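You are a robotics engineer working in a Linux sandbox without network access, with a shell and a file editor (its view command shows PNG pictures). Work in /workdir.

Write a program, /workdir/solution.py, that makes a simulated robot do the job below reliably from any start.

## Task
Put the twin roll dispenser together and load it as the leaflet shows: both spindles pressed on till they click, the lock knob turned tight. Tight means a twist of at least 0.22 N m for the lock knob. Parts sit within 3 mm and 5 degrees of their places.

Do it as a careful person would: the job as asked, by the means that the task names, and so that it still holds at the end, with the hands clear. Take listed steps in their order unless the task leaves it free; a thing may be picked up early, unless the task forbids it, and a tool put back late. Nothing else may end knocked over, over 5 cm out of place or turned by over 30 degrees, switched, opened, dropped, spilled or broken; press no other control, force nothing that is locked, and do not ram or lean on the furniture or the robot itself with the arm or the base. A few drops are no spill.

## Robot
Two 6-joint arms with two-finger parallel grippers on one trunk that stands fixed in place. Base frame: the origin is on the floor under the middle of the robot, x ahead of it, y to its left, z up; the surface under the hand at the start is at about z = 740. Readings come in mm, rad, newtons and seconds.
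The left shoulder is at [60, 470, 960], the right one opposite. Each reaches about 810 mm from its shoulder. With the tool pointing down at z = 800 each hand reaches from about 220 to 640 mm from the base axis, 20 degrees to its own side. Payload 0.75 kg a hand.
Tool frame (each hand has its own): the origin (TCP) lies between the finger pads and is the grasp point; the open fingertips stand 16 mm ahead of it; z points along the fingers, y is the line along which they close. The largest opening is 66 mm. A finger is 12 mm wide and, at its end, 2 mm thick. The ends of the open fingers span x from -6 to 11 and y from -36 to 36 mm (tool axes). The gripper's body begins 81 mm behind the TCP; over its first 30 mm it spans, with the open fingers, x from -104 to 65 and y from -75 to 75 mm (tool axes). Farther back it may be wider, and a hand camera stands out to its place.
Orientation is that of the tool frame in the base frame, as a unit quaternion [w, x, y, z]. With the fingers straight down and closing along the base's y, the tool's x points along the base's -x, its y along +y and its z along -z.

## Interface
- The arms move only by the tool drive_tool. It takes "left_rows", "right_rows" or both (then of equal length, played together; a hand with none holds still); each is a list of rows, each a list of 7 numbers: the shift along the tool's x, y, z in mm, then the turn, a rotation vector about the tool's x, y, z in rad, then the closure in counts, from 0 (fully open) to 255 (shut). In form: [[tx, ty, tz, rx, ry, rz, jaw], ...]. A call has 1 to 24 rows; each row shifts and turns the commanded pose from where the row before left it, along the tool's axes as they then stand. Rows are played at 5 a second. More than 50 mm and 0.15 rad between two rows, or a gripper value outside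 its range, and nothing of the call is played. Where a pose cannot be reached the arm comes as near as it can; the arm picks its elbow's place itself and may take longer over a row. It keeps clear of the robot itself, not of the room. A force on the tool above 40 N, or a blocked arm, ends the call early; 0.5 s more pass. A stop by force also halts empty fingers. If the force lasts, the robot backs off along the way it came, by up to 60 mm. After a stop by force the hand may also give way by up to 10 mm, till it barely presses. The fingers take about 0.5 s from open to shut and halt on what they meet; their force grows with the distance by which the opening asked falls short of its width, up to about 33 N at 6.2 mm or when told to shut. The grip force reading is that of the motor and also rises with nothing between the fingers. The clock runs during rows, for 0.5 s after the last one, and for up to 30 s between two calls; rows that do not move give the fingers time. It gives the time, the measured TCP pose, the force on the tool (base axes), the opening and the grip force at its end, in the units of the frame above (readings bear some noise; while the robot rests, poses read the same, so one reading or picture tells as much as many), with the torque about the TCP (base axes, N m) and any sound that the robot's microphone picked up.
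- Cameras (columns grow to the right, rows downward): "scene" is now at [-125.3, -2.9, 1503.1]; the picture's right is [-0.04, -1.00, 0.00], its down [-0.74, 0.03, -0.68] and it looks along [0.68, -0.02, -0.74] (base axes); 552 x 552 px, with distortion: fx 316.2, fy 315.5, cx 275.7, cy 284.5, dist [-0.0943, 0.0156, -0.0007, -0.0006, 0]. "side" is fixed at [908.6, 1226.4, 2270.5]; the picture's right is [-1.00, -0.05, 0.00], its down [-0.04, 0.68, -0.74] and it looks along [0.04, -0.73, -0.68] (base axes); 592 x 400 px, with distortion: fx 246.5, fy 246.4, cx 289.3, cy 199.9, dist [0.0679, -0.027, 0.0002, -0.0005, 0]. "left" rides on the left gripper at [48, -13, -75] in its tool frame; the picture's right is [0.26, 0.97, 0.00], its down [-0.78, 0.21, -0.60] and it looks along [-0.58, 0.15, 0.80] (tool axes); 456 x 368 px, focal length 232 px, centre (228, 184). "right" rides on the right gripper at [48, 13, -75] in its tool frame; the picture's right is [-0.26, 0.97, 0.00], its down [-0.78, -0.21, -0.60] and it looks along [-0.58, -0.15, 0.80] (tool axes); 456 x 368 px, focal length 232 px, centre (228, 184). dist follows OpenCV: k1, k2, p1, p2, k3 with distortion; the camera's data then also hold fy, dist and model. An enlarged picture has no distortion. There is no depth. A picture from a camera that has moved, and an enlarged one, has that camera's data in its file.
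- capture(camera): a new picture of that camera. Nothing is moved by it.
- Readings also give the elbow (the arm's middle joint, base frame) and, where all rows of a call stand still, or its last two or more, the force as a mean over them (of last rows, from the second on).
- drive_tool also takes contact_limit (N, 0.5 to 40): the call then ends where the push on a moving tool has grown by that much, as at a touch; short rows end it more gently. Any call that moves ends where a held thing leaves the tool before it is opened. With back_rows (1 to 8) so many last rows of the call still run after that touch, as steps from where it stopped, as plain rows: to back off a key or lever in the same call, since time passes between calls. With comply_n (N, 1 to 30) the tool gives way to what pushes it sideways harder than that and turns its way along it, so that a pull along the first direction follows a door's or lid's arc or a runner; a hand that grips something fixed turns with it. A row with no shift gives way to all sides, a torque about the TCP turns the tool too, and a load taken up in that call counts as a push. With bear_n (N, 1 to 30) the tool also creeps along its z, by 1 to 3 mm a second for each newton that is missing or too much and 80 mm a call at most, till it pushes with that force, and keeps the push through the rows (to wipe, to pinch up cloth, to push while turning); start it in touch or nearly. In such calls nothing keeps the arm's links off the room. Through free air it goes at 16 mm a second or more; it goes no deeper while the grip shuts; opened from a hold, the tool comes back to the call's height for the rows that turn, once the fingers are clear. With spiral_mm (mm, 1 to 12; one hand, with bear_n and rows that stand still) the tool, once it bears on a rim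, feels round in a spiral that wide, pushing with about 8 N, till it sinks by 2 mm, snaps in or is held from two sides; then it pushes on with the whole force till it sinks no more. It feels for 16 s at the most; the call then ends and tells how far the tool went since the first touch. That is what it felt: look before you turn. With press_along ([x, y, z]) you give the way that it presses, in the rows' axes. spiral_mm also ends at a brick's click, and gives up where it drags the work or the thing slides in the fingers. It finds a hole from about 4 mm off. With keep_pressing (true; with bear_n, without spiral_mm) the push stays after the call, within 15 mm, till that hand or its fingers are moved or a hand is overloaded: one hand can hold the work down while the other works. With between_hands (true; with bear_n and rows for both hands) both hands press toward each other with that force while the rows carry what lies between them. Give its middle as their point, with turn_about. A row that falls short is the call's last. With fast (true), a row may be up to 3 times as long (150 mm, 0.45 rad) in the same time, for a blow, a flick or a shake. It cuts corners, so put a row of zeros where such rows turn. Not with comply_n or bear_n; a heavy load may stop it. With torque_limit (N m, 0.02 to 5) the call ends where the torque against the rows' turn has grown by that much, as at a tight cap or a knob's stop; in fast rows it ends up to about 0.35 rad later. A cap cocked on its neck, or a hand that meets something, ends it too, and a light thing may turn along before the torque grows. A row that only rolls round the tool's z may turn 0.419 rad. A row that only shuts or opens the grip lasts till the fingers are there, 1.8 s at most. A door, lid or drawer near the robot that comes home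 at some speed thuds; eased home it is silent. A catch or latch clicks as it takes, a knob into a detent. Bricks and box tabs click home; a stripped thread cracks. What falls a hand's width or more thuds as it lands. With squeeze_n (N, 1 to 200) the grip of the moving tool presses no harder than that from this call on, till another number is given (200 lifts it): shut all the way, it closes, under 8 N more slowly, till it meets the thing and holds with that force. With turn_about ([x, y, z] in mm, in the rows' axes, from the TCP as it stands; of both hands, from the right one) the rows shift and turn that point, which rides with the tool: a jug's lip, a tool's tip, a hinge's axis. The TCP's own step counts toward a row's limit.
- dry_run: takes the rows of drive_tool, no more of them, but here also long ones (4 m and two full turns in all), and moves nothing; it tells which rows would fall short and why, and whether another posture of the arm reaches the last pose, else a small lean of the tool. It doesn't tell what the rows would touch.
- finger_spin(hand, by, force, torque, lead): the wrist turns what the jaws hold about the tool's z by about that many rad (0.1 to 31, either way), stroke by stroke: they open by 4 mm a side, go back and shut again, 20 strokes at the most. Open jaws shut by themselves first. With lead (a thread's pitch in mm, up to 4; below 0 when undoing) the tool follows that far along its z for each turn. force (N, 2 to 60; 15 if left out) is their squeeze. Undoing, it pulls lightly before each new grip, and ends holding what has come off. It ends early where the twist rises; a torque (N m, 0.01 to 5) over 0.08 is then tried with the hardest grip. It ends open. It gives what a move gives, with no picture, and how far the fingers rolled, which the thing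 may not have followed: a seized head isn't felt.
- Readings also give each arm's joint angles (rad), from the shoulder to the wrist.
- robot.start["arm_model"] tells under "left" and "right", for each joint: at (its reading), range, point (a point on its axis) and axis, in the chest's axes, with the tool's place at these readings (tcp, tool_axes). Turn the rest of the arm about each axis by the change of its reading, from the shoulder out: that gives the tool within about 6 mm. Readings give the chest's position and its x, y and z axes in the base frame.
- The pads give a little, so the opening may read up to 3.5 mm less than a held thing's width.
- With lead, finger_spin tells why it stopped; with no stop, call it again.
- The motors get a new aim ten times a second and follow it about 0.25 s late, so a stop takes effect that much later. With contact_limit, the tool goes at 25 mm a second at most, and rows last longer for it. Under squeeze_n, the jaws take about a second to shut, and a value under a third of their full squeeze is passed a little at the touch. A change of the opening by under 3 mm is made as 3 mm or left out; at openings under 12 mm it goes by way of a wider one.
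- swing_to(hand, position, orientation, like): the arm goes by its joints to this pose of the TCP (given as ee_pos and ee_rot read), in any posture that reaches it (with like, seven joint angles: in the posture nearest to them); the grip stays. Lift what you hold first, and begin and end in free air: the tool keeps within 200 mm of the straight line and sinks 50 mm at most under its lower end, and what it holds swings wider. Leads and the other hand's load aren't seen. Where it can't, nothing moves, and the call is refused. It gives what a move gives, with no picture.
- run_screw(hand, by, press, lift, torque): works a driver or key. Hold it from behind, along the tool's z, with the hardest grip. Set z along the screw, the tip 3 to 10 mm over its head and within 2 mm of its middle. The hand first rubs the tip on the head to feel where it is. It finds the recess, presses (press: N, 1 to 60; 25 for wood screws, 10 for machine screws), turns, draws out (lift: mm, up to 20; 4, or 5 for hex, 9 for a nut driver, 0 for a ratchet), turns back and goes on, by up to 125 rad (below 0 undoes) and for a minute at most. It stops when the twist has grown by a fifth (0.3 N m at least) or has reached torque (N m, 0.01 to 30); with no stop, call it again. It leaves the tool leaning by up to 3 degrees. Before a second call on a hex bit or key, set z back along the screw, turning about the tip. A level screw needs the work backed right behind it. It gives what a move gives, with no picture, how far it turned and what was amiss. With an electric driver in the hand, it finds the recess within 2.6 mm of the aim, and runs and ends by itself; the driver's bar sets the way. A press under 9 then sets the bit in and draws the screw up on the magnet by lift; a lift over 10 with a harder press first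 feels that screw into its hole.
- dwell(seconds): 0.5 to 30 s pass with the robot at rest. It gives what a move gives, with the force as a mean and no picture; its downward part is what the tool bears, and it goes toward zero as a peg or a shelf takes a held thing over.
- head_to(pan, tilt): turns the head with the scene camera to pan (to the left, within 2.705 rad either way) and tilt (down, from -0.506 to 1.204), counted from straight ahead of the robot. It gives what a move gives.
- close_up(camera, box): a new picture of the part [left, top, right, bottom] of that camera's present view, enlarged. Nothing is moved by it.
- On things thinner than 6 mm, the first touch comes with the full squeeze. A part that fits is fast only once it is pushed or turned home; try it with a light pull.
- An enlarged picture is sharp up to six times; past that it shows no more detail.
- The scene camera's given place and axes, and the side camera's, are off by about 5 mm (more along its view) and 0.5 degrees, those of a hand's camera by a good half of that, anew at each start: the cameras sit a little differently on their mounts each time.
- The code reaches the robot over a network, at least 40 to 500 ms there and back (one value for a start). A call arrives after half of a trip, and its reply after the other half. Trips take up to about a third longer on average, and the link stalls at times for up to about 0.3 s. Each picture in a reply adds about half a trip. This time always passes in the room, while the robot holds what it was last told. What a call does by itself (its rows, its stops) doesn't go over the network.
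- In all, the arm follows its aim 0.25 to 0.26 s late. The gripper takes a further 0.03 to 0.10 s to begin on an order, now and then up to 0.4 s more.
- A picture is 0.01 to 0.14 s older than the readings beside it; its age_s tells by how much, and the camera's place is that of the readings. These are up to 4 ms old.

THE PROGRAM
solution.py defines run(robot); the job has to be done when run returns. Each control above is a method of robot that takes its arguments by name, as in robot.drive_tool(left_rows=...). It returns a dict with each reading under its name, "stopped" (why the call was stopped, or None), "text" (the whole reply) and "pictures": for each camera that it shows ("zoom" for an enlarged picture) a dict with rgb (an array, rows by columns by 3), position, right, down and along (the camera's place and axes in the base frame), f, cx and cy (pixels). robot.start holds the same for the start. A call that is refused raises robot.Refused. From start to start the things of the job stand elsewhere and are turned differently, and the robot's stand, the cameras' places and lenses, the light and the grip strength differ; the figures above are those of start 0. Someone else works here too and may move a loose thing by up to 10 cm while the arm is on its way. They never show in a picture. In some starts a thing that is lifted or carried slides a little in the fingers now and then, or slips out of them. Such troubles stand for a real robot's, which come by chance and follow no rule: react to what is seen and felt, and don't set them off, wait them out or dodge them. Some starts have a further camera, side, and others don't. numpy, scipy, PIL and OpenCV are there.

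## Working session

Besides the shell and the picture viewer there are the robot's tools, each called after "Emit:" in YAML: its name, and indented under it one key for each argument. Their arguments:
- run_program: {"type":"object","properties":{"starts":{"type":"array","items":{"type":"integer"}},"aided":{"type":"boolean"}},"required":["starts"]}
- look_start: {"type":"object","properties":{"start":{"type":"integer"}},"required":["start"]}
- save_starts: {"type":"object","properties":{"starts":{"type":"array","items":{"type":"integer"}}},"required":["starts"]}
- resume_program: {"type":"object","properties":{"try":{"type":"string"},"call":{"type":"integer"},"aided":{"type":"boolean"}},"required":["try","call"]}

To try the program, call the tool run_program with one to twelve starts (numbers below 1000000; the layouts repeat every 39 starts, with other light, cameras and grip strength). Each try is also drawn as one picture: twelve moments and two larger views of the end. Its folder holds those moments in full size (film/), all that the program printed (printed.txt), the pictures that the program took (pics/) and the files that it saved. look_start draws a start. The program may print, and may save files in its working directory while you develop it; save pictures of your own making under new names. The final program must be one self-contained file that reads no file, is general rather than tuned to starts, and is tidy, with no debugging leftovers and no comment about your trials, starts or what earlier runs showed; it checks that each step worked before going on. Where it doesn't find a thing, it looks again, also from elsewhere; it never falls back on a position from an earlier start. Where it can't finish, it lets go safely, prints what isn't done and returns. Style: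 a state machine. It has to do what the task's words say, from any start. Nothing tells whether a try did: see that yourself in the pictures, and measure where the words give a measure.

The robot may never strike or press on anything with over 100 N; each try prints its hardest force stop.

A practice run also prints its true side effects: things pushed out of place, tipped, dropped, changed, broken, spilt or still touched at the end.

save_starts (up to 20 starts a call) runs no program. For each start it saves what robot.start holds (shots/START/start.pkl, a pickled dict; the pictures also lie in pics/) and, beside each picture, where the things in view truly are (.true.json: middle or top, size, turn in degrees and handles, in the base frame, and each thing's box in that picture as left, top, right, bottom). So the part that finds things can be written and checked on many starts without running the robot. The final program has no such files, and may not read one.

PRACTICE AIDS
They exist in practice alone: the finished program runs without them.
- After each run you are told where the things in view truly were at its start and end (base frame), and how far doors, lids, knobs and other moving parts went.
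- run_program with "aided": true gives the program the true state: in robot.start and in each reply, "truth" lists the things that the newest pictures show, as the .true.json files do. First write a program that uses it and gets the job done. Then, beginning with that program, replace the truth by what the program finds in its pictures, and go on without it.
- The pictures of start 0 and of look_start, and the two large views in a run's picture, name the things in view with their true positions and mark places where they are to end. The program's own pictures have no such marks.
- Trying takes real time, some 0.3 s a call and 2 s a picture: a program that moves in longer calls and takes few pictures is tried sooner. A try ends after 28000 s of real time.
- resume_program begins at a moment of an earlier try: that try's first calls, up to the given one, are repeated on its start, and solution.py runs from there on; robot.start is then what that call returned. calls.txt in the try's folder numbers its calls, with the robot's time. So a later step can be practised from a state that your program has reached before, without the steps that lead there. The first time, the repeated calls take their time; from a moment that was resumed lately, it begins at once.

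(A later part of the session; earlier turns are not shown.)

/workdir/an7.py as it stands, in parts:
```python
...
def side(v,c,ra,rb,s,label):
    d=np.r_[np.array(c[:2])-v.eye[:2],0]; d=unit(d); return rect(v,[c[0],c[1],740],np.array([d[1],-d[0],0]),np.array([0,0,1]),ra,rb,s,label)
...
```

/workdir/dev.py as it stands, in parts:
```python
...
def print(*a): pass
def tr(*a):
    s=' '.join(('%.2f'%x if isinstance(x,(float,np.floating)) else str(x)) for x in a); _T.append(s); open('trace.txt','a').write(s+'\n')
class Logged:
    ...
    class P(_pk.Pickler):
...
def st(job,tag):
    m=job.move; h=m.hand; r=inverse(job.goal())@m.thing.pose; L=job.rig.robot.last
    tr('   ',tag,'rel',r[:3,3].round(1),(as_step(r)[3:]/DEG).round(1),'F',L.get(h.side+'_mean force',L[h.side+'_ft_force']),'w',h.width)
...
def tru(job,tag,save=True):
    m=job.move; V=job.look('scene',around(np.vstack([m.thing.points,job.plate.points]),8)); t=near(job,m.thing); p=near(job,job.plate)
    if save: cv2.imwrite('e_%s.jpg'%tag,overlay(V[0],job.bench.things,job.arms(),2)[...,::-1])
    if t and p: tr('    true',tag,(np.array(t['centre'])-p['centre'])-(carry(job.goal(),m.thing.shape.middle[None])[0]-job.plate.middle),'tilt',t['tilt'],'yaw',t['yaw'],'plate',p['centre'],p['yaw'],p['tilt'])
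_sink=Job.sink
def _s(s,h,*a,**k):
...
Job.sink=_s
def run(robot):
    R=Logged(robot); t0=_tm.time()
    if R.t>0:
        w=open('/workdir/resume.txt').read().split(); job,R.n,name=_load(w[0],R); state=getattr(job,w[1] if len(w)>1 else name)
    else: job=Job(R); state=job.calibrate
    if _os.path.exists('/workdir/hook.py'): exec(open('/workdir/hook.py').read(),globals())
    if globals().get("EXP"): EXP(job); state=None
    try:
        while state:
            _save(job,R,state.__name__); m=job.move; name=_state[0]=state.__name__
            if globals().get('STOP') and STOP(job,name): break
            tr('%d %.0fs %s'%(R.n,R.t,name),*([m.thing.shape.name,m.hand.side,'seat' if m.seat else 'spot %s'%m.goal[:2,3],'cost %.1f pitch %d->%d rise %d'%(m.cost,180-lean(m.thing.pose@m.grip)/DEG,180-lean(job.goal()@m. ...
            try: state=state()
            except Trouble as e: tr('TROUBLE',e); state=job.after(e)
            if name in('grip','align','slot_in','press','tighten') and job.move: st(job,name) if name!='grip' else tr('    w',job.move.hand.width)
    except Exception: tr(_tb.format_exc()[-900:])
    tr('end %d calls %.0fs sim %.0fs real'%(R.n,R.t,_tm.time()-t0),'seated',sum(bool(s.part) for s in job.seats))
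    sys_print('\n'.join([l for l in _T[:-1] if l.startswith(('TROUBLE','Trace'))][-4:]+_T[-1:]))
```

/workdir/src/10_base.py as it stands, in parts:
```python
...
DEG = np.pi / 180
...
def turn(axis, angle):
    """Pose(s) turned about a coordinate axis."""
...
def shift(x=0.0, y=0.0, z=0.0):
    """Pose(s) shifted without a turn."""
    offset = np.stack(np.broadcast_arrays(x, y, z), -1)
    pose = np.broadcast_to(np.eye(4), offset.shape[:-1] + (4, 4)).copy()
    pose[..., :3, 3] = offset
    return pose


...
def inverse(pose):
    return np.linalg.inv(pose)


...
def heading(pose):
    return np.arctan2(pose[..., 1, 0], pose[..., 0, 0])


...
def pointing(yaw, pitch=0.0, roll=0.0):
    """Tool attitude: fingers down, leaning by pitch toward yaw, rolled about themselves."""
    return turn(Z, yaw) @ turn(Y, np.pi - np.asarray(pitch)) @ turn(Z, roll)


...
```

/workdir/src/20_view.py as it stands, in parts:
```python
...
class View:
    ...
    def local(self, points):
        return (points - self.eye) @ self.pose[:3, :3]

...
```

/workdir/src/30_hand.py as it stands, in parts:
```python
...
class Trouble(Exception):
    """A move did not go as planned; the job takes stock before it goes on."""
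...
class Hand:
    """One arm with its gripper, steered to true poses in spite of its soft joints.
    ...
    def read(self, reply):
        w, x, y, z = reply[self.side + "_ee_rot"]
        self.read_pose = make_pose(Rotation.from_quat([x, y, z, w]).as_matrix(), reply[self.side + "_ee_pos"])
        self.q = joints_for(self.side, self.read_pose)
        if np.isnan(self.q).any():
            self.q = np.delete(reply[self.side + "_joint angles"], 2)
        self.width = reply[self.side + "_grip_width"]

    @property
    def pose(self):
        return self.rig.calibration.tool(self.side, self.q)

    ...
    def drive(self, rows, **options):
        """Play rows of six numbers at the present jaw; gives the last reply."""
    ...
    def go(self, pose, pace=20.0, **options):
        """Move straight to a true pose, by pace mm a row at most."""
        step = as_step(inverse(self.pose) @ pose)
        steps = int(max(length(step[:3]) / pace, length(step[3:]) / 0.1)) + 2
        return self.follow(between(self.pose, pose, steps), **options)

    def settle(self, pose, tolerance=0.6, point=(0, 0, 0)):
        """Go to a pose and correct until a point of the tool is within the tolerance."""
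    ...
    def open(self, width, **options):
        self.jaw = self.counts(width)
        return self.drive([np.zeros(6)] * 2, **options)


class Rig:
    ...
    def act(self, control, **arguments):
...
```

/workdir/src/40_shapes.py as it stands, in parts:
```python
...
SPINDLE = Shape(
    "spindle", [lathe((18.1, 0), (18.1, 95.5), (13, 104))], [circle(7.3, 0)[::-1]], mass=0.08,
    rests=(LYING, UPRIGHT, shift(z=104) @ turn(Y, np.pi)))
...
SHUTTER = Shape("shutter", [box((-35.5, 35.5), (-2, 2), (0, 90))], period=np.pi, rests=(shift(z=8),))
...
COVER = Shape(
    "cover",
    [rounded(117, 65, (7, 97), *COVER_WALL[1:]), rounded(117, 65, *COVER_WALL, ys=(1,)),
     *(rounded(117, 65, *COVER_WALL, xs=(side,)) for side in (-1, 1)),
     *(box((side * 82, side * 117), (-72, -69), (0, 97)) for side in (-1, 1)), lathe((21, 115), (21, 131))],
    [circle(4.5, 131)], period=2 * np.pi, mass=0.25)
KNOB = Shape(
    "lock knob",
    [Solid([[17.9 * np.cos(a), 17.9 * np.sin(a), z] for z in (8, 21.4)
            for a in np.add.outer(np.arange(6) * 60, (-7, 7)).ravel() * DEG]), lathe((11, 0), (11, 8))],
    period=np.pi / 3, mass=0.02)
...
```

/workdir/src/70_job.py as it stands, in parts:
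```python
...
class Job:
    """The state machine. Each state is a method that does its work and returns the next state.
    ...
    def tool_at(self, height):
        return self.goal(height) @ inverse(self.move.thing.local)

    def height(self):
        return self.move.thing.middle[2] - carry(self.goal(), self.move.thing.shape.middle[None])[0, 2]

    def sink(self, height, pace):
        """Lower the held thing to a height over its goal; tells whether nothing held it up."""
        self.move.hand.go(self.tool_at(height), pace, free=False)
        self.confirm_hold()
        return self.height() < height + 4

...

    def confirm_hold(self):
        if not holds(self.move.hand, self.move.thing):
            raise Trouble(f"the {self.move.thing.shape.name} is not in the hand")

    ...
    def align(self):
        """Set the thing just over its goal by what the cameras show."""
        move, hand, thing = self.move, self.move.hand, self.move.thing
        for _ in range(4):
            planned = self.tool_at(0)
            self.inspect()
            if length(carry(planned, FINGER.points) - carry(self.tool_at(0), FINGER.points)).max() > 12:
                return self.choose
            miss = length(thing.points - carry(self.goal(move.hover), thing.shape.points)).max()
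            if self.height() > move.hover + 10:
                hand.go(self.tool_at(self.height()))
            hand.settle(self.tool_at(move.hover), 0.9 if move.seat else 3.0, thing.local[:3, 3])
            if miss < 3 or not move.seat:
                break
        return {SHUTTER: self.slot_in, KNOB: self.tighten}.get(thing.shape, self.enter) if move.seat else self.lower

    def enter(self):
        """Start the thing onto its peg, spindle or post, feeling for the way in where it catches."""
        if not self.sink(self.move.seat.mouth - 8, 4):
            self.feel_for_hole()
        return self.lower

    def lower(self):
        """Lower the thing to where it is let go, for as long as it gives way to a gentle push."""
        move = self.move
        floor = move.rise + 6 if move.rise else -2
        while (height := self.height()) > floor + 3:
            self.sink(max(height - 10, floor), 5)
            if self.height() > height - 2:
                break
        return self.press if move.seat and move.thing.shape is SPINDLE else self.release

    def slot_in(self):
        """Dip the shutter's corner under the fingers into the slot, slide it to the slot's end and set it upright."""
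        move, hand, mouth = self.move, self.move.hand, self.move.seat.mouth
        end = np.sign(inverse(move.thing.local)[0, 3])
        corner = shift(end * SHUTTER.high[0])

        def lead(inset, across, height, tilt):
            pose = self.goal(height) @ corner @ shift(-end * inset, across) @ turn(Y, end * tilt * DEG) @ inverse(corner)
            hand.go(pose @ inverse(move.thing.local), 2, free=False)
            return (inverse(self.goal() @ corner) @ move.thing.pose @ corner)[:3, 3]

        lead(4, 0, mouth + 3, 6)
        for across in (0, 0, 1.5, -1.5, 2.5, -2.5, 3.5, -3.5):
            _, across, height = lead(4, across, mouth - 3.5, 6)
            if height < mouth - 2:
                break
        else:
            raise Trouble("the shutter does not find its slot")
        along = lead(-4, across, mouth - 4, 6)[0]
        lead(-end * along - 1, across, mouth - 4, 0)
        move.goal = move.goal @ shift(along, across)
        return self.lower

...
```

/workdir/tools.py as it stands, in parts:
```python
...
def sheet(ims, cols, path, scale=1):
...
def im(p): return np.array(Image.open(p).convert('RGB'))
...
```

```bash
cd /workdir; python3 - <<'E'
p='src/70_job.py'; s=open(p).read()
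old=s[s.index("    def lower(self):"):s.index("    def slot_in(self):")]
new='''    def lower(self):
        """Lower the thing to where it is let go, for as long as it gives way to a gentle push.

        A cover that stands on the plate's rim is turned to and fro until it drops in.
        """
        move, goal = self.move, self.move.goal
        floor = move.rise + 6 if move.rise else -2
        twists = [0, 1, -1, 2, -2] if move.seat and move.thing.shape is COVER else []
        while (height := self.height()) > floor + 3:
            self.sink(max(height - 10, floor), 5)
            if self.height() > height - 2:
                if not twists or self.height() < 4:
                    break
                move.goal = goal @ turn(Z, twists.pop(0) * DEG)
        return self.press if move.seat and move.thing.shape is SPINDLE else self.release

'''
s=s.replace(old,new); open(p,'w').write(s)
E
cat > hook.py <<'E'
def STOP(job,name): return name=='tighten'
E
./rs 32 379 enter; ls runs | tail -5
```

```text
/workdir/runs/032_start12/snap_379_enter.pkl enter
030_start12
031_start12
032_start12
033_start12
034_start12
```

View /workdir/start0/pics/000_scene.png

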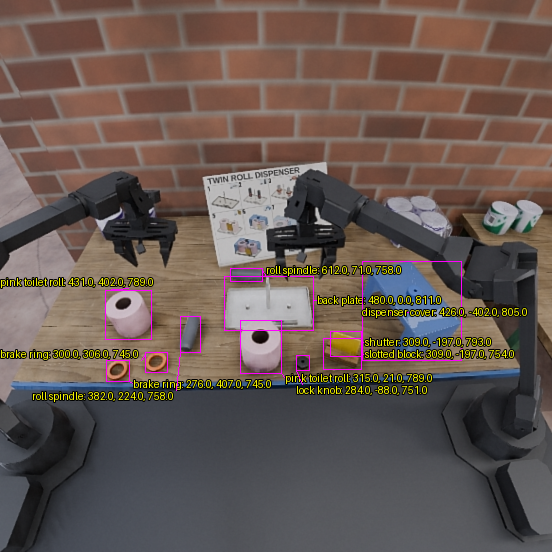

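Emit:
resume_program:
  try: "032_start12"
  call: 379
  aided: true

```text
start 12: the program ran to its end; ended at 734 s after 54 calls; force stops 0; side effects: dp knob is still touched; picture: runs/035_start12/film.png
truly, at the start (base frame, mm): back plate middle [494.0, -78.0, 811.0], turned -89.0 degrees; dispenser cover middle [511.0, -462.0, 805.0], turned -79.0 degrees; shutter middle [364.0, -320.0, 793.0], turned -88.0 degrees; brake ring middle [288.0, 151.0, 745.0], turned -76.0 degrees; pink toilet roll middle [447.0, 161.0, 789.0], turned 165.0 degrees; brake ring middle [338.0, -5.0, 745.0], turned 23.0 degrees; pink toilet roll middle [401.0, 340.0, 789.0], turned 94.0 degrees; lock knob middle [287.0, -318.0, 751.0], turned -95.0 degrees; roll spindle middle [332.0, -136.0, 758.0], turned 168.0 degrees; roll spindle middle [582.0, 329.0, 758.0], turned -162.0 degrees; slotted block middle [364.0, -320.0, 754.0], turned -88.0 degrees
truly, at the end (base frame, mm): back plate middle [360.0, -89.0, 811.0], turned -90.0 degrees; dispenser cover middle [359.0, -89.0, 817.0], turned -91.0 degrees; shutter middle [301.0, -135.0, 789.0], turned -90.0 degrees; pink toilet roll middle [363.0, -25.0, 803.0], turned 124.0 degrees; pink toilet roll middle [362.0, -152.0, 803.0], turned 18.0 degrees; lock knob middle [359.0, -89.0, 899.0], turned 149.0 degrees; slotted block middle [363.0, -320.0, 754.0], turned -87.0 degrees; dispenser leaflet middle [758.0, -55.0, 873.0], turned -105.0 degrees
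end 433 calls 734s sim 114s real seated 8
```

```bash
cd /workdir; cat runs/035_start12/trace.txt | cut -c1-200; ls runs/035_start12 | tr '\n' ' '
```

```text
379 631s enter
    sink 131 False rel [ -0.2   2.  136.8] [ 0.4  0.2 -0. ] F [4.83, 6.53, -0.26] w 41.30
381 645s lower
    sink 55 False rel [-0.9  2.3 60.4] [ 0.5  0.2 -0.2] F [-2.94, -3.51, -2.26] w 41.30
    sink 50 False rel [-3.7  4.1 58.2] [ 0.8  0.7 -0.1] F [0.46, 0.73, -0.34] w 41.30
    sink 48 False rel [-4.8  3.  56.6] [ 0.7  0.9 -0.2] F [0.64, 0.88, -0.33] w 41.30
    sink 47 False rel [-5.   3.  53.5] [ 0.6  0.8 -0.2] F [1.18, 1.7, -0.1] w 41.30
    sink 43 False rel [-4.1  2.3 48.6] [ 0.5  0.7 -0.2] F [1.4, 1.75, -0.69] w 41.30
    sink 39 False rel [-5.  3. 47.] [ 0.6  0.8 -0.3] F [0.93, 1.42, -0.04] w 41.30
    sink 37 False rel [-4.2  2.7 43.6] [0.4 0.6 0. ] F [0.93, 1.16, -0.67] w 41.30
    sink 34 False rel [-4.8  2.9 40.6] [ 0.4  0.8 -0. ] F [1.48, 1.93, -0.05] w 41.30
    sink 31 False rel [-5.2  3.1 38.4] [ 0.5  0.8 -0. ] F [0.94, 1.45, -0.44] w 41.30
    sink 28 False rel [-4.9  2.9 35.4] [ 0.5  0.8 -0. ] F [-0.44, -0.18, -0.85] w 41.30
    sink 25 False rel [-4.6  2.4 32.8] [ 0.4  0.7 -0.1] F [-1.02, -1.51, -1.33] w 41.30
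    sink 23 False rel [-5.4  3.  31.4] [ 0.4  0.7 -0.1] F [-0.08, 0.21, -0.56] w 41.30
    sink 21 False rel [-4.9  2.6 28.3] [0.5 0.8 0.2] F [1.53, 2.41, -0.79] w 41.30
    sink 18 False rel [-5.4  2.9 25.5] [ 0.5  0.8 -0. ] F [-0.25, -0.78, -1.48] w 41.30
    sink 15 False rel [-5.6  2.7 23.7] [ 0.5  0.9 -0.1] F [1.15, 1.25, -0.48] w 41.30
    sink 14 False rel [-5.   1.8 21. ] [ 0.2  0.7 -0.5] F [-1.06, -0.91, -0.38] w 41.30
    sink 11 False rel [-5.7  2.  19.9] [ 0.4  0.7 -0.2] F [-0.44, 0.56, 1.98] w 41.30
    sink 10 False rel [-5.4  1.6 19.4] [0.3 0.7 0.3] F [-2.28, -2.05, 0.76] w 41.30
399 678s release
401 681s survey
408 691s check
   fit back plate ['s'] 0.76 [2.2 0.5 0. ] [0.   0.   0.15]
   fit cover ['s'] 0.98 [-4.29 -0.18  8.86] [-0.89  0.87  1.01]
409 691s choose
409 691s approach lock knob right seat cost 0.1 pitch 0->0 rise 0
   fit lock knob ['r'] 0.60 [ 0.05 -0.43  0.  ] [0.  0.  0.7]
412 702s grip
    w 34.60
420 715s transport
422 722s align
   fit back plate ['r', 's'] 0.78 [ 0.28 -0.27  0.  ] [ 0.    0.   -0.24]
   fit lock knob ['r', 's'] 0.74 [-0.17  0.22  0.03] [-0.57  1.29 -0.03]
   fit back plate ['r', 's'] 0.78 [-0.11  0.07  0.  ] [0.   0.   0.24]
   fit lock knob ['r', 's'] 0.83 [-0.19  0.09  0.24] [ 0.08  0.09 -0.04]
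    align rel [ 0.7 -2.7 12.5] [-0.2 -0.6  0.3] F [-0.78, -1.43, 0.72] w 34.60
end 433 calls 734s sim 114s real seated 8
calls.log calls.txt film film.png look_409.pkl look_412.pkl look_423.pkl look_424.pkl look_427.pkl look_428.pkl map.jpg pics printed.txt snap_379_enter.pkl snap_381_lower.pkl snap_399_release.pkl snap_401_survey.pkl snap_408_check.pkl snap_409_approach.pkl snap_409_choose.pkl snap_412_grip.pkl snap_420_transport.pkl snap_422_align.pkl snap_433_tighten.pkl solution.py trace.txt v_409_scene.jpg v_412_right.jpg v_423_right.jpg v_424_scene.jpg v_427_right.jpg v_428_scene.jpg 
```

```bash
cd /workdir; python3 - <<'E'
p='src/70_job.py'; s=open(p).read()
def rep(a,b,new):
    global s
    i=s.index(a); j=s.index(b,i); s=s[:i]+new+s[j:]
rep("    def sink(self, height, pace):","    def confirm_hold(self):",'''    def sink(self, floor, force=9.0):
        """Lower the held thing to a height over its goal, or till it is held up by a force; gives the height."""
        hand, lead = self.move.hand, 0
        while (height := self.height()) > floor + 2 and lead < 14:
            hand.go(self.tool_at(max(height - 9, floor) - lead), 4, free=False)
            self.confirm_hold()
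            if self.height() > height - 1.5:
                if hand.push > force:
                    break
                lead += 3.5
        return self.height()

''')
rep("    def enter(self):","    def slot_in(self):",'''    def enter(self):
        """Start the thing onto its peg or spindle; where it catches, try again a little to each side."""
        move, goal, mouth = self.move, self.move.goal, self.move.seat.mouth
        for radius, angle in [(0, 0), *itertools.product((1.7, 3.2), np.arange(0, 720, 144) * DEG)]:
            move.goal = shift(radius * np.cos(angle), radius * np.sin(angle)) @ goal
            if radius:
                move.hand.settle(self.tool_at(mouth + 4), 0.9, move.thing.local[:3, 3])
            if self.sink(mouth - 7) < mouth - 4:
                return self.press if move.thing.shape is SPINDLE else self.lower
        raise Trouble(f"the {move.thing.shape.name} does not find its way on")

    def lower(self):
        """Lower the thing to where it is let go."""
        self.sink(self.move.rise + 6 if self.move.rise else -2)
        return self.release

    def close(self):
        """Lower the cover over the rolls and turn it to and fro on the plate's rim until it drops in."""
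        move, goal = self.move, self.move.goal
        if self.sink(95) > 101:
            raise Trouble("the cover does not pass the rolls")
        move.hand.go(self.tool_at(50), 8)
        move.hand.settle(self.tool_at(32), 0.9, move.thing.local[:3, 3])
        for twist in (0, 1, -1, 2, -2, 3, -3):
            move.goal = goal @ turn(Z, twist * DEG)
            if self.sink(-2, 6) < 4:
                return self.release
        raise Trouble("the cover does not drop into the plate's rim")

''')
s=s.replace("{SHUTTER: self.slot_in, KNOB: self.tighten}","{SHUTTER: self.slot_in, COVER: self.close, KNOB: self.tighten}")
open(p,'w').write(s)
p='src/30_hand.py'; s=open(p).read()
s=s.replace('''        self.width = reply[self.side + "_grip_width"]
''','''        self.width = reply[self.side + "_grip_width"]
        self.push = reply.get(self.side + "_mean force", reply[self.side + "_ft_force"])[2]
''')
open(p,'w').write(s)
p='dev.py'; s=open(p).read()
i=s.index("_sink=Job.sink"); j=s.index("def run(robot):")
s=s[:i]+'''_go=Hand.go; _job=[None]
def _g(s,pose,*a,**k):
    r=_go(s,pose,*a,**k); J=_job[0]
    if k.get('free') is False and J and J.move and J.move.thing.carrier is s: st(J,'%d to %.0f'%(s.rig.robot.n,(inverse(J.goal())@pose@J.move.thing.local)[2,3]))
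    return r
Hand.go=_g
'''+s[j:]
s=s.replace("    if _os.path.exists('/workdir/hook.py')","    _job[0]=job\n    if _os.path.exists('/workdir/hook.py')")
open(p,'w').write(s)
E
./rs 32 379 close
```

```text
/workdir/runs/032_start12/snap_379_enter.pkl close
```

Emit:
resume_program:
  try: "032_start12"
  call: 379
  aided: true

```text
start 12: the program ran to its end; ended at 702 s after 40 calls; force stops 0; side effects: dp knob is still touched; picture: runs/036_start12/film.png
truly, at the start (base frame, mm): back plate middle [494.0, -78.0, 811.0], turned -89.0 degrees; dispenser cover middle [511.0, -462.0, 805.0], turned -79.0 degrees; shutter middle [364.0, -320.0, 793.0], turned -88.0 degrees; brake ring middle [288.0, 151.0, 745.0], turned -76.0 degrees; pink toilet roll middle [447.0, 161.0, 789.0], turned 165.0 degrees; brake ring middle [338.0, -5.0, 745.0], turned 23.0 degrees; pink toilet roll middle [401.0, 340.0, 789.0], turned 94.0 degrees; lock knob middle [287.0, -318.0, 751.0], turned -95.0 degrees; roll spindle middle [332.0, -136.0, 758.0], turned 168.0 degrees; roll spindle middle [582.0, 329.0, 758.0], turned -162.0 degrees; slotted block middle [364.0, -320.0, 754.0], turned -88.0 degrees
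truly, at the end (base frame, mm): back plate middle [361.0, -88.0, 811.0], turned -90.0 degrees; dispenser cover middle [361.0, -88.0, 809.0], turned -90.0 degrees; shutter middle [299.0, -135.0, 789.0], turned -90.0 degrees; pink toilet roll middle [363.0, -24.0, 803.0], turned 124.0 degrees; pink toilet roll middle [362.0, -151.0, 803.0], turned 18.0 degrees; lock knob middle [363.0, -88.0, 900.0], turned 150.0 degrees; slotted block middle [363.0, -320.0, 754.0], turned -87.0 degrees; dispenser leaflet middle [758.0, -55.0, 873.0], turned -105.0 degrees
end 419 calls 701s sim 78s real seated 8
```

```bash
cd /workdir; cat runs/036_start12/trace.txt | cut -c1-200
```

```text
379 631s close
    380 to 137 rel [ -0.9   0.9 139.8] [0.3 0.3 0. ] F [6.47, 8.93, 0.0] w 41.30
    381 to 131 rel [ -0.4   1.1 134.4] [ 0.4  0.2 -0. ] F [4.9, 6.27, -1.17] w 41.30
    382 to 125 rel [  1.1  -0.4 125.5] [-0.  -0.4  0. ] F [0.15, 0.87, -0.41] w 41.30
    383 to 117 rel [  0.5  -0.2 115.4] [-0.1 -0.5 -0. ] F [1.2, 1.93, 0.01] w 41.30
    384 to 106 rel [ -0.1   0.  108.2] [-0.  -0.2 -0.1] F [5.94, 8.13, -0.79] w 41.30
    385 to 99 rel [ -0.3   0.2 102. ] [ 0.1 -0.2 -0.3] F [5.8, 7.71, -0.76] w 41.30
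    386 to 95 rel [ 0.8 -0.3 96.3] [-0.  -0.2  0. ] F [5.81, 8.33, -1.77] w 41.30
    389 to 24 rel [ 0.4  0.3 24. ] [ 0.1 -0.2  0.1] F [0.68, 1.1, -0.32] w 41.30
    390 to 15 rel [-1.1 -1.9 16. ] [-0.3 -0.  -0. ] F [-0.53, -0.17, 1.76] w 41.30
    391 to 7 rel [-1.3 -1.7  7.9] [-0.4 -0.1 -0. ] F [-0.7, -0.73, 1.92] w 41.30
    392 to -1 rel [-1.6 -0.7  0.1] [-0.2 -0.1 -0.3] F [0.47, 2.1, 7.96] w 41.30
    393 to -2 rel [-1.8 -0.6 -0.1] [-0.1 -0.1 -0.2] F [3.79, 6.68, -2.38] w 41.30
393 656s release
    394 to -0 rel [-1.8 -0.5 -0.1] [-0.1 -0.1 -0.2] F [3.48, 5.7, -2.17] w 41.30
395 659s survey
   fit back plate ['s'] 0.67 [-0.79  1.96  0.  ] [0.   0.   0.03]
402 669s check
   fit back plate ['s'] 0.78 [ 2.11 -0.21  0.  ] [ 0.    0.   -0.05]
   fit cover ['s'] 0.98 [-3.01  0.66  1.33] [-0.16 -0.1  -0.06]
403 669s choose
403 669s approach lock knob right seat cost 0.1 pitch 0->0 rise 0
   fit lock knob ['r'] 0.71 [ 0.33 -0.75  0.  ] [ 0.    0.   -0.73]
406 679s grip
    w 34.90
411 688s transport
413 698s align
   fit back plate ['r', 's'] 0.79 [ 0.32 -0.02  0.  ] [0.   0.   0.11]
   fit lock knob ['r', 's'] 0.73 [-0.16  0.5   0.64] [0.9  1.48 0.01]
   fit back plate ['r', 's'] 0.81 [-0.14  0.18  0.  ] [0.   0.   0.08]
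   fit lock knob ['r', 's'] 0.85 [-0.04  0.2  -0.06] [-0.14 -0.18  0.01]
    align rel [ 0.2  0.1 14.6] [ 0.2 -0.4  0. ] F [0.96, 1.41, 2.35] w 34.90
end 419 calls 701s sim 78s real seated 8
```

```bash
cd /workdir; ls runs/036_start12/v_*; python3 sh.py 36 420 2 v_406_right.jpg v_416_right.jpg v_417_scene.jpg 2>&1 | tail -1; cat sh.py
```

```text
runs/036_start12/v_403_scene.jpg
runs/036_start12/v_406_right.jpg
runs/036_start12/v_414_right.jpg
runs/036_start12/v_415_scene.jpg
runs/036_start12/v_418_right.jpg
runs/036_start12/v_419_scene.jpg
IndexError: list index out of range
import sys,glob; from tools import *
# sh.py RUN scale cols names...
d=glob.glob('/workdir/runs/%03d_*'%int(sys.argv[1]))[0]
ims=[im(sorted(glob.glob(d+'/'+n+'*'))[0]) for n in sys.argv[4:]]
H=int(sys.argv[2]); sheet([cv2.resize(i,(i.shape[1]*H//i.shape[0],H),interpolation=cv2.INTER_AREA) for i in ims],int(sys.argv[3]),'/workdir/tmp/a.png')
```

```bash
cd /workdir; python3 sh.py 36 400 2 v_406 v_414 v_418 v_419
```

```text
(no output)
```

View /workdir/tmp/a.png

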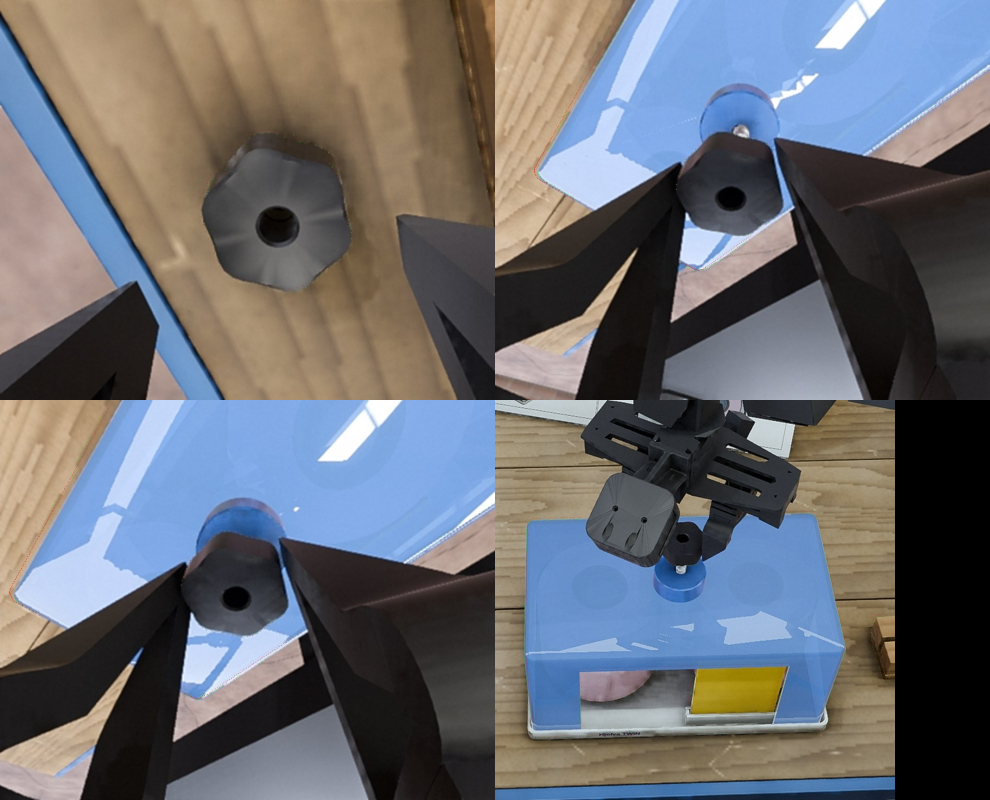

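```bash
cd /workdir; cat > hook.py <<'E'
def EXP(job):
    m=job.move; h=m.hand; th=m.thing; R=job.rig.robot
    tru(job,'a',0)
    job.sink(3,5); tru(job,'b',0)
    for by in (6.3,12,31):
        r=job.rig.act('finger_spin',hand=h.side,by=by,lead=1.25,torque=0.3,force=15)
        tr(r['text'][:900].replace('\n',' | ') if by==6.3 else '', list(r.keys()) if by==6.3 else ''); st(job,'spin'); tru(job,'c',1)
E
./rs 36 419 tighten
```

```text
/workdir/runs/036_start12/snap_419_tighten.pkl tighten
```

Emit:
resume_program:
  try: "036_start12"
  call: 419
  aided: true

```text
start 12: the program ran to its end; ended at 826 s after 10 calls; force stops 0; side effects: none; picture: runs/037_start12/film.png
truly, at the start (base frame, mm): back plate middle [494.0, -78.0, 811.0], turned -89.0 degrees; dispenser cover middle [511.0, -462.0, 805.0], turned -79.0 degrees; shutter middle [364.0, -320.0, 793.0], turned -88.0 degrees; brake ring middle [288.0, 151.0, 745.0], turned -76.0 degrees; pink toilet roll middle [447.0, 161.0, 789.0], turned 165.0 degrees; brake ring middle [338.0, -5.0, 745.0], turned 23.0 degrees; pink toilet roll middle [401.0, 340.0, 789.0], turned 94.0 degrees; lock knob middle [287.0, -318.0, 751.0], turned -95.0 degrees; roll spindle middle [332.0, -136.0, 758.0], turned 168.0 degrees; roll spindle middle [582.0, 329.0, 758.0], turned -162.0 degrees; slotted block middle [364.0, -320.0, 754.0], turned -88.0 degrees
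truly, at the end (base frame, mm): back plate middle [365.0, -89.0, 811.0], turned -144.0 degrees; dispenser cover middle [365.0, -89.0, 809.0], turned -144.0 degrees; shutter middle [293.0, -67.0, 789.0], turned -144.0 degrees; pink toilet roll middle [418.0, -52.0, 803.0], turned 70.0 degrees; lock knob middle [365.0, -89.0, 891.0], turned 40.0 degrees; slotted block middle [363.0, -320.0, 754.0], turned -87.0 degrees; dispenser leaflet middle [758.0, -55.0, 873.0], turned -105.0 degrees
end 429 calls 825s sim 86s real seated 8
```

```bash
cd /workdir; cat runs/037_start12/trace.txt | cut -c1-1500; tail -8 runs/037_start12/calls.log | cut -c1-250
```

```text
    true a [ 2.   0.  14.8] tilt 2 yaw 150.00 plate [361.0, -88.0, 811.0] -90.00 0
    421 to 6 rel [0.2 0.1 7.9] [ 0.2 -0.3 -0.2] F [0.77, 0.94, 8.66] w 34.90
    422 to 3 rel [-1.1  1.   8. ] [0.5 0.1 0.2] F [-0.1, -0.18, 11.81] w 34.90
    true b [3.  1.  8.8] tilt 2 yaw 150.00 plate [361.0, -88.0, 811.0] -90.00 0
   ! 424 the arm has no room for the strokes fingers rolled: 4.416 | strokes: 5 | stopped: the arm has no room for the strokes
time: 737.7 | left_ee_pos: [228.5, 636.5, 1079.5] | left_ee_rot: [0.0, -0.381, 0.925, 0.001] | left_ft_force: [0.6, 0.2, 0.0] | left_wrist_torque: [0.0, 0.01, 0.01] | left_grip_width: 45.8 | left_finger_force: 0.0 | left_joint angles: [-0.778, -0.401, 0.0, 1.906, -0.002, 1.637, 0.003] | left_elbow: [15.1, 426.0, 1259.1] | right_ee_pos: [366.4, -90.3, 894.9] | right_ee_rot: [0.056, 0.817, 0.574, 0.002] | right_ft_force: [2.6, 3.2, -0.2] | right_wrist_torque: [-0.1, 0.02, 0.0] | right_grip_width: 34.6 | right_finger_force: 14.0 | right_joint angles: [0.935, 0.55, 0.0, 1.33, -0.11, 1.293, 2.883] | right_elbow: [183.1, -303.0, 1185.0] | chest position: [-0.1, 0.1, 960.1] | chest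 axes: [[1.0, 0.0, 0.0], [0.0, 1.0, 0.0], [0.0, 0.0, 1.0]] | head pan, tilt: [-0.042, 0.901] | fingers rolled: 4.416 | strokes: 5 | stopped: the arm has no room for the strokes ['stopped', 'text', 'time', 'left_ee_pos', 'left_ee_rot', 'left_ft_force', 'left_wrist_torque', 'left_grip_width', 'left_finger_force', 'left_joint angles', 'left_elbow', 'right_ee_pos', 'right_ee_rot', 'right_ft_force', 'right_wrist_torque', 'right_grip_width', 'right_finger_force', 'right_joint angles', 'right_elbow', 'chest position', 'chest axes', 'head pan, tilt', 'fingers rolled', 'strokes', 'truth', 'pictures']
    spin rel [ 4.4 -2.6  0.3] [ -2.1  -2.3 100.6] F [2.6, 3.2, -0.2] w 34.60
    true c [ 0.  -1.   0.8] tilt 0 yaw -99.00 plate [361.0, -88.0, 811.0] -90.00 0
   ! 426 the twist at the wrist rose to the torque asked for fingers rolled: 3.037 | strokes: 4 | stopped: the twist at the wrist rose to the torque asked for
 
    spin rel [ 4.1  4.6 -9.6] [ -1.6  -3.3 145.9] F [-1.21, -1.3, -0.49] w 65.90
    true c [0.  0.  5.8] tilt 0 yaw 76.00 plate [366.0, -87.0, 811.0] -109.00 0
   ! 428 the twist at the wrist rose to the torque asked for fingers rolled: 0.559 | strokes: 2 | stopped: the twist at the wrist rose to the torque asked for
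 
    spin rel [ 4.9  4.6 -9. ] [ -2.4  -3.4 163.3] F [-1.55, -2.04, -0.47] w 62.40
    true c [0.  0.  5.8] tilt 0 yaw 40.00 plate [365.0, -89.0, 811.0] -144.00 0
end 429 calls 825s sim 86s real seated 8
421 704.1 drive_tool right {} p[368.9, -88.6, 902.6] F[0.2, 0.7, 9.3] w34.9 g23.7  
422 705.8 drive_tool right {} p[369.6, -87.4, 902.7] F[0.2, 1.7, 12.6] w34.9 g24.1  
424 737.7 finger_spin right {'by': 6.3, 'lead': 1.25, 'torque': 0.3, 'force': 15} p[366.4, -90.3, 894.9] F[2.6, 3.2, -0.2] w34.6 g14.0 the arm has no room for the strokes ['fingers rolled: 4.416', 'strokes: 5', 'stopped: the arm has no room for the s
426 809.5 finger_spin right {'by': 12, 'lead': 1.25, 'torque': 0.3, 'force': 15} p[372.0, -89.7, 884.9] F[-0.6, -1.4, -0.7] w65.9 g0.1 the twist at the wrist rose to the torque asked for ['fingers rolled: 3.037', 'strokes: 4', 'stopped: the twist at 
428 825.3 finger_spin right {'by': 31, 'lead': 1.25, 'torque': 0.3, 'force': 15} p[371.7, -90.6, 885.5] F[-2.3, -2.0, -0.6] w62.4 g0.1 the twist at the wrist rose to the torque asked for ['fingers rolled: 0.559', 'strokes: 2', 'stopped: the twist at 
```

```bash
cd /workdir; ls runs/037_start12/ runs/037_start12/pics | tr '\n' ' '; python3 - <<'E'
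from tools import *
import glob
fs=sorted(glob.glob('/workdir/runs/037_start12/pics/*.png'))
print(len(fs), fs[-6:])
ims=[]
for f in fs[-5:]:
    i=im(f); h,w=i.shape[:2]; c=i[int(h*.1):int(h*.55),int(w*.25):int(w*.7)]
    ims.append(cv2.resize(c,None,fx=1.4,fy=1.4,interpolation=cv2.INTER_CUBIC))
sheet(ims,3,'/workdir/tmp/a.png')
E
```

```text
runs/037_start12/: calls.log calls.txt e_c.jpg film film.png look_420.pkl look_423.pkl look_425.pkl look_427.pkl look_429.pkl pics printed.txt solution.py trace.txt v_420_scene.jpg v_423_scene.jpg v_425_scene.jpg v_427_scene.jpg v_429_scene.jpg  runs/037_start12/pics: 481_zoom.json 481_zoom.png 482_zoom.json 482_zoom.png 485_zoom.json 485_zoom.png 488_zoom.json 488_zoom.png 491_zoom.json 491_zoom.png 493_zoom.json 493_zoom.png 6 ['/workdir/runs/037_start12/pics/481_zoom.png', '/workdir/runs/037_start12/pics/482_zoom.png', '/workdir/runs/037_start12/pics/485_zoom.png', '/workdir/runs/037_start12/pics/488_zoom.png', '/workdir/runs/037_start12/pics/491_zoom.png', '/workdir/runs/037_start12/pics/493_zoom.png']
```

View /workdir/tmp/a.png

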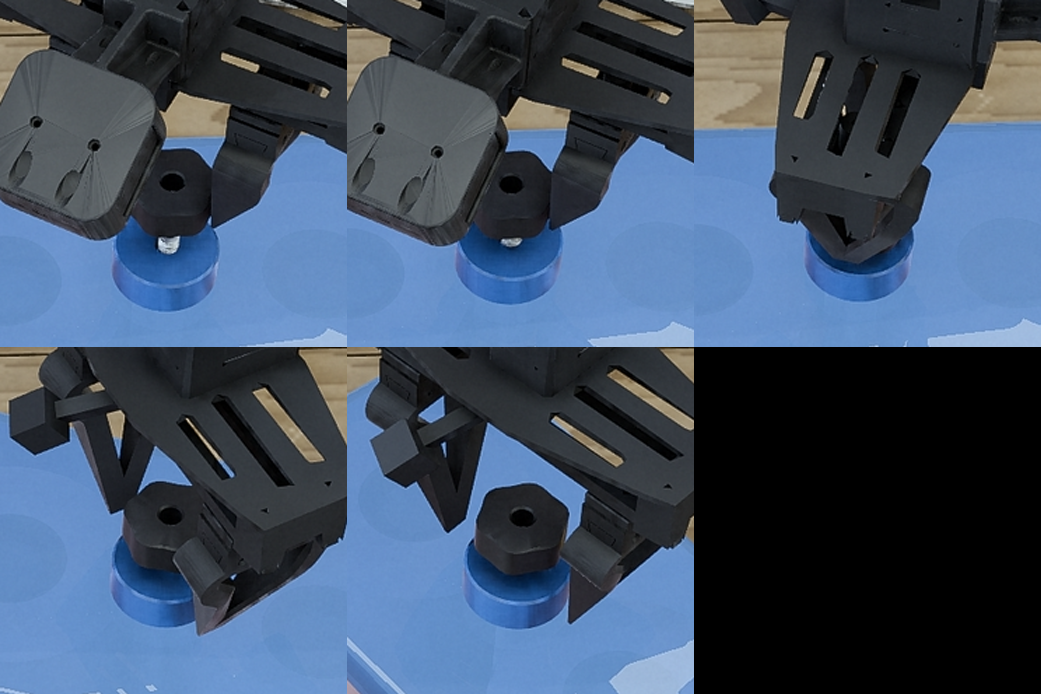

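```bash
cd /workdir; cat > hook.py <<'E'
def EXP(job):
    m=job.move; h=m.hand; th=m.thing; R=job.rig.robot
    m.goal=shift(0,-2)@m.goal
    tr('q',h.q, 'local',th.local[:3,3])
    h.settle(job.tool_at(13),.7,th.local[:3,3]); tru(job,'a',0)
    for z in (9,6,3,1):
        h.go(job.tool_at(z),2,free=False); tru(job,'b',0)
    def roll(a):
        n=int(abs(a)/.4)+1
        r=h.drive([[0,0,0,0,0,a/n]]*n+[np.zeros(6)]*2); h.command=h.command@turn(Z,a)
        tr('roll',a,'q5',h.q[5],'T',r[h.side+'_wrist_torque'],'F',r[h.side+'_mean force'],'z',h.pose[2,3],'w',h.width); tru(job,'r',0)
    for a in (.3,.3,.5): roll(a)
    h.open(46); tr('open z',h.pose[2,3]); tru(job,'o',0)
    roll(-5*np.pi/3)
    h.open(0); tr('shut z',h.pose[2,3],h.width); tru(job,'o',0)
    for a in (1,2,2.2): roll(a)
    h.open(46); tr('open z',h.pose[2,3]); tru(job,'o',0)
E
./rs 36 419 tighten
```

```text
/workdir/runs/036_start12/snap_419_tighten.pkl tighten
```

Emit:
resume_program:
  try: "036_start12"
  call: 419
  aided: true

```text
start 12: the program crashed; ended at 722 s after 19 calls; force stops 0; side effects: none; picture: runs/038_start12/film.png
truly, at the start (base frame, mm): back plate middle [494.0, -78.0, 811.0], turned -89.0 degrees; dispenser cover middle [511.0, -462.0, 805.0], turned -79.0 degrees; shutter middle [364.0, -320.0, 793.0], turned -88.0 degrees; brake ring middle [288.0, 151.0, 745.0], turned -76.0 degrees; pink toilet roll middle [447.0, 161.0, 789.0], turned 165.0 degrees; brake ring middle [338.0, -5.0, 745.0], turned 23.0 degrees; pink toilet roll middle [401.0, 340.0, 789.0], turned 94.0 degrees; lock knob middle [287.0, -318.0, 751.0], turned -95.0 degrees; roll spindle middle [332.0, -136.0, 758.0], turned 168.0 degrees; roll spindle middle [582.0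, 329.0, 758.0], turned -162.0 degrees; slotted block middle [364.0, -320.0, 754.0], turned -88.0 degrees
truly, at the end (base frame, mm): back plate middle [362.0, -87.0, 811.0], turned -90.0 degrees; dispenser cover middle [362.0, -86.0, 809.0], turned -90.0 degrees; shutter middle [300.0, -133.0, 789.0], turned -90.0 degrees; pink toilet roll middle [365.0, -22.0, 803.0], turned 124.0 degrees; pink toilet roll middle [364.0, -150.0, 803.0], turned 18.0 degrees; lock knob middle [362.0, -87.0, 893.0], turned 88.0 degrees; slotted block middle [363.0, -320.0, 754.0], turned -87.0 degrees; dispenser leaflet middle [758.0, -55.0, 873.0], turned -105.0 degrees
Traceback (most recent call last):
  File "solution.py", line 1991, in run
    if globals().get("EXP"): EXP(job); state=None
                             ~~~^^^^^
  File "<string>", line 14, in EXP
  File "<string>", line 11, in roll
KeyError: 'right_mean force'
```

```bash
cd /workdir; cat runs/038_start12/trace.txt | cut -c1-200
```

```text
q [ 0.94  0.54  1.3  -0.12  1.32 -1.64] local [-1.62 -0.5  20.86]
    true a [ 2.   0.  13.8] tilt 2 yaw 150.00 plate [361.0, -88.0, 811.0] -90.00 0
    422 to 9 rel [ 0.9 -0.1  9. ] [ 0.1 -0.4 -0.2] F [-1.23, -0.9, 1.35] w 34.90
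    true b [2.  0.  9.8] tilt 1 yaw 150.00 plate [361.0, -89.0, 811.0] -90.00 0
    424 to 6 rel [ 0.6 -0.1  7.5] [ 0.1 -0.3 -0.1] F [0.84, 1.61, 7.9] w 34.90
    true b [2.  0.  7.8] tilt 0 yaw 150.00 plate [361.0, -88.0, 811.0] -90.00 0
    426 to 3 rel [0.5 0.  7.5] [ 0.1 -0.3 -0.1] F [-2.64, -3.62, 10.88] w 34.90
    true b [2.  0.  7.8] tilt 0 yaw 150.00 plate [361.0, -88.0, 811.0] -90.00 0
    428 to 1 rel [0.4 0.1 7.5] [ 0.1 -0.3 -0.1] F [-4.42, -5.0, 11.27] w 34.90
    true b [2.  0.  7.8] tilt 0 yaw 150.00 plate [361.0, -88.0, 811.0] -90.00 0
roll 0.30 q5 -1.35 T [-0.25, 0.22, 0.03] F [-3.49, -3.44, 11.29] z 903.09 w 34.90
    true r [2.  0.  7.8] tilt 0 yaw 134.00 plate [362.0, -87.0, 811.0] -90.00 0
roll 0.30 q5 -1.05 T [-0.13, 0.12, 0.05] F [-2.54, -3.14, 10.05] z 902.87 w 34.90
    true r [2.  0.  7.8] tilt 0 yaw 117.00 plate [362.0, -87.0, 811.0] -90.00 0
roll 0.50 q5 -0.54 T [0.13, 0.26, 0.06] F [-2.6, -3.21, 10.0] z 902.67 w 34.90
    true r [2.  0.  7.8] tilt 0 yaw 87.00 plate [362.0, -87.0, 811.0] -90.00 0
open z 896.13
    true o [2.  0.  7.8] tilt 0 yaw 88.00 plate [362.0, -87.0, 811.0] -90.00 0
```

```bash
cd /workdir; cat > hook.py <<'E'
def EXP(job):
    m=job.move; h=m.hand; th=m.thing; R=job.rig.robot
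    m.goal=shift(0,-2)@m.goal
    h.settle(job.tool_at(13),.7,th.local[:3,3])
    for z in (9,5): h.go(job.tool_at(z),2,free=False)
    def roll(a,**k):
        n=int(abs(a)/.4)+1; q=h.q[5]
        r=h.drive([[0,0,0,0,0,a/n]]*n+[np.zeros(6)]*2,**k)
        if not r['stopped']: h.command=h.command@turn(Z,a)
        tr('roll %.2f'%a,'got',h.q[5]-q,'T',r[h.side+'_wrist_torque'],'F',r[h.side+'_ft_force'],'z',h.pose[2,3],'w',h.width,'t',R.t)
        return r['stopped']
    z=7.5
    for k in range(12):
        q=h.q[5]
        s=roll(2.62-q,torque_limit=.15); z-=(h.q[5]-q)*1.25/6.283; tru(job,'r',0)
        if s: break
        h.open(46)
        roll(-5*np.pi/3)
        yaw=turn(Z,heading(h.pose)-heading(job.tool_at(0)))
        m.goal=m.goal@yaw
        c=job.goal(z)[:3,3]; P=shift(c[0],c[1],c[2]+th.local[2,3])@turn(Z,heading(h.pose)+np.pi)@pointing(0)
        h.settle(P,.8)
        h.open(0); tr('shut z',h.pose[2,3],h.width,'miss',h.pose[:3,3]-P[:3,3],z)
    for k in range(6):
        roll(.06); tru(job,'r',0)
E
./rs 36 419 tighten
```

```text
/workdir/runs/036_start12/snap_419_tighten.pkl tighten
```

Emit:
resume_program:
  try: "036_start12"
  call: 419
  aided: true

```text
start 12: the program ran to its end; ended at 853 s after 86 calls; force stops 0; side effects: dp knob is still touched; picture: runs/039_start12/film.png
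truly, at the start (base frame, mm): back plate middle [494.0, -78.0, 811.0], turned -89.0 degrees; dispenser cover middle [511.0, -462.0, 805.0], turned -79.0 degrees; shutter middle [364.0, -320.0, 793.0], turned -88.0 degrees; brake ring middle [288.0, 151.0, 745.0], turned -76.0 degrees; pink toilet roll middle [447.0, 161.0, 789.0], turned 165.0 degrees; brake ring middle [338.0, -5.0, 745.0], turned 23.0 degrees; pink toilet roll middle [401.0, 340.0, 789.0], turned 94.0 degrees; lock knob middle [287.0, -318.0, 751.0], turned -95.0 degrees; roll spindle middle [332.0, -136.0, 758.0], turned 168.0 degrees; roll spindle middle [582.0, 329.0, 758.0], turned -162.0 degrees; slotted block middle [364.0, -320.0, 754.0], turned -88.0 degrees
truly, at the end (base frame, mm): back plate middle [359.0, -87.0, 811.0], turned 152.0 degrees; dispenser cover middle [359.0, -88.0, 809.0], turned 152.0 degrees; lock knob middle [359.0, -87.0, 886.0], turned 13.0 degrees; slotted block middle [363.0, -320.0, 754.0], turned -87.0 degrees; dispenser leaflet middle [758.0, -55.0, 873.0], turned -105.0 degrees
end 505 calls 853s sim 138s real seated 8
```

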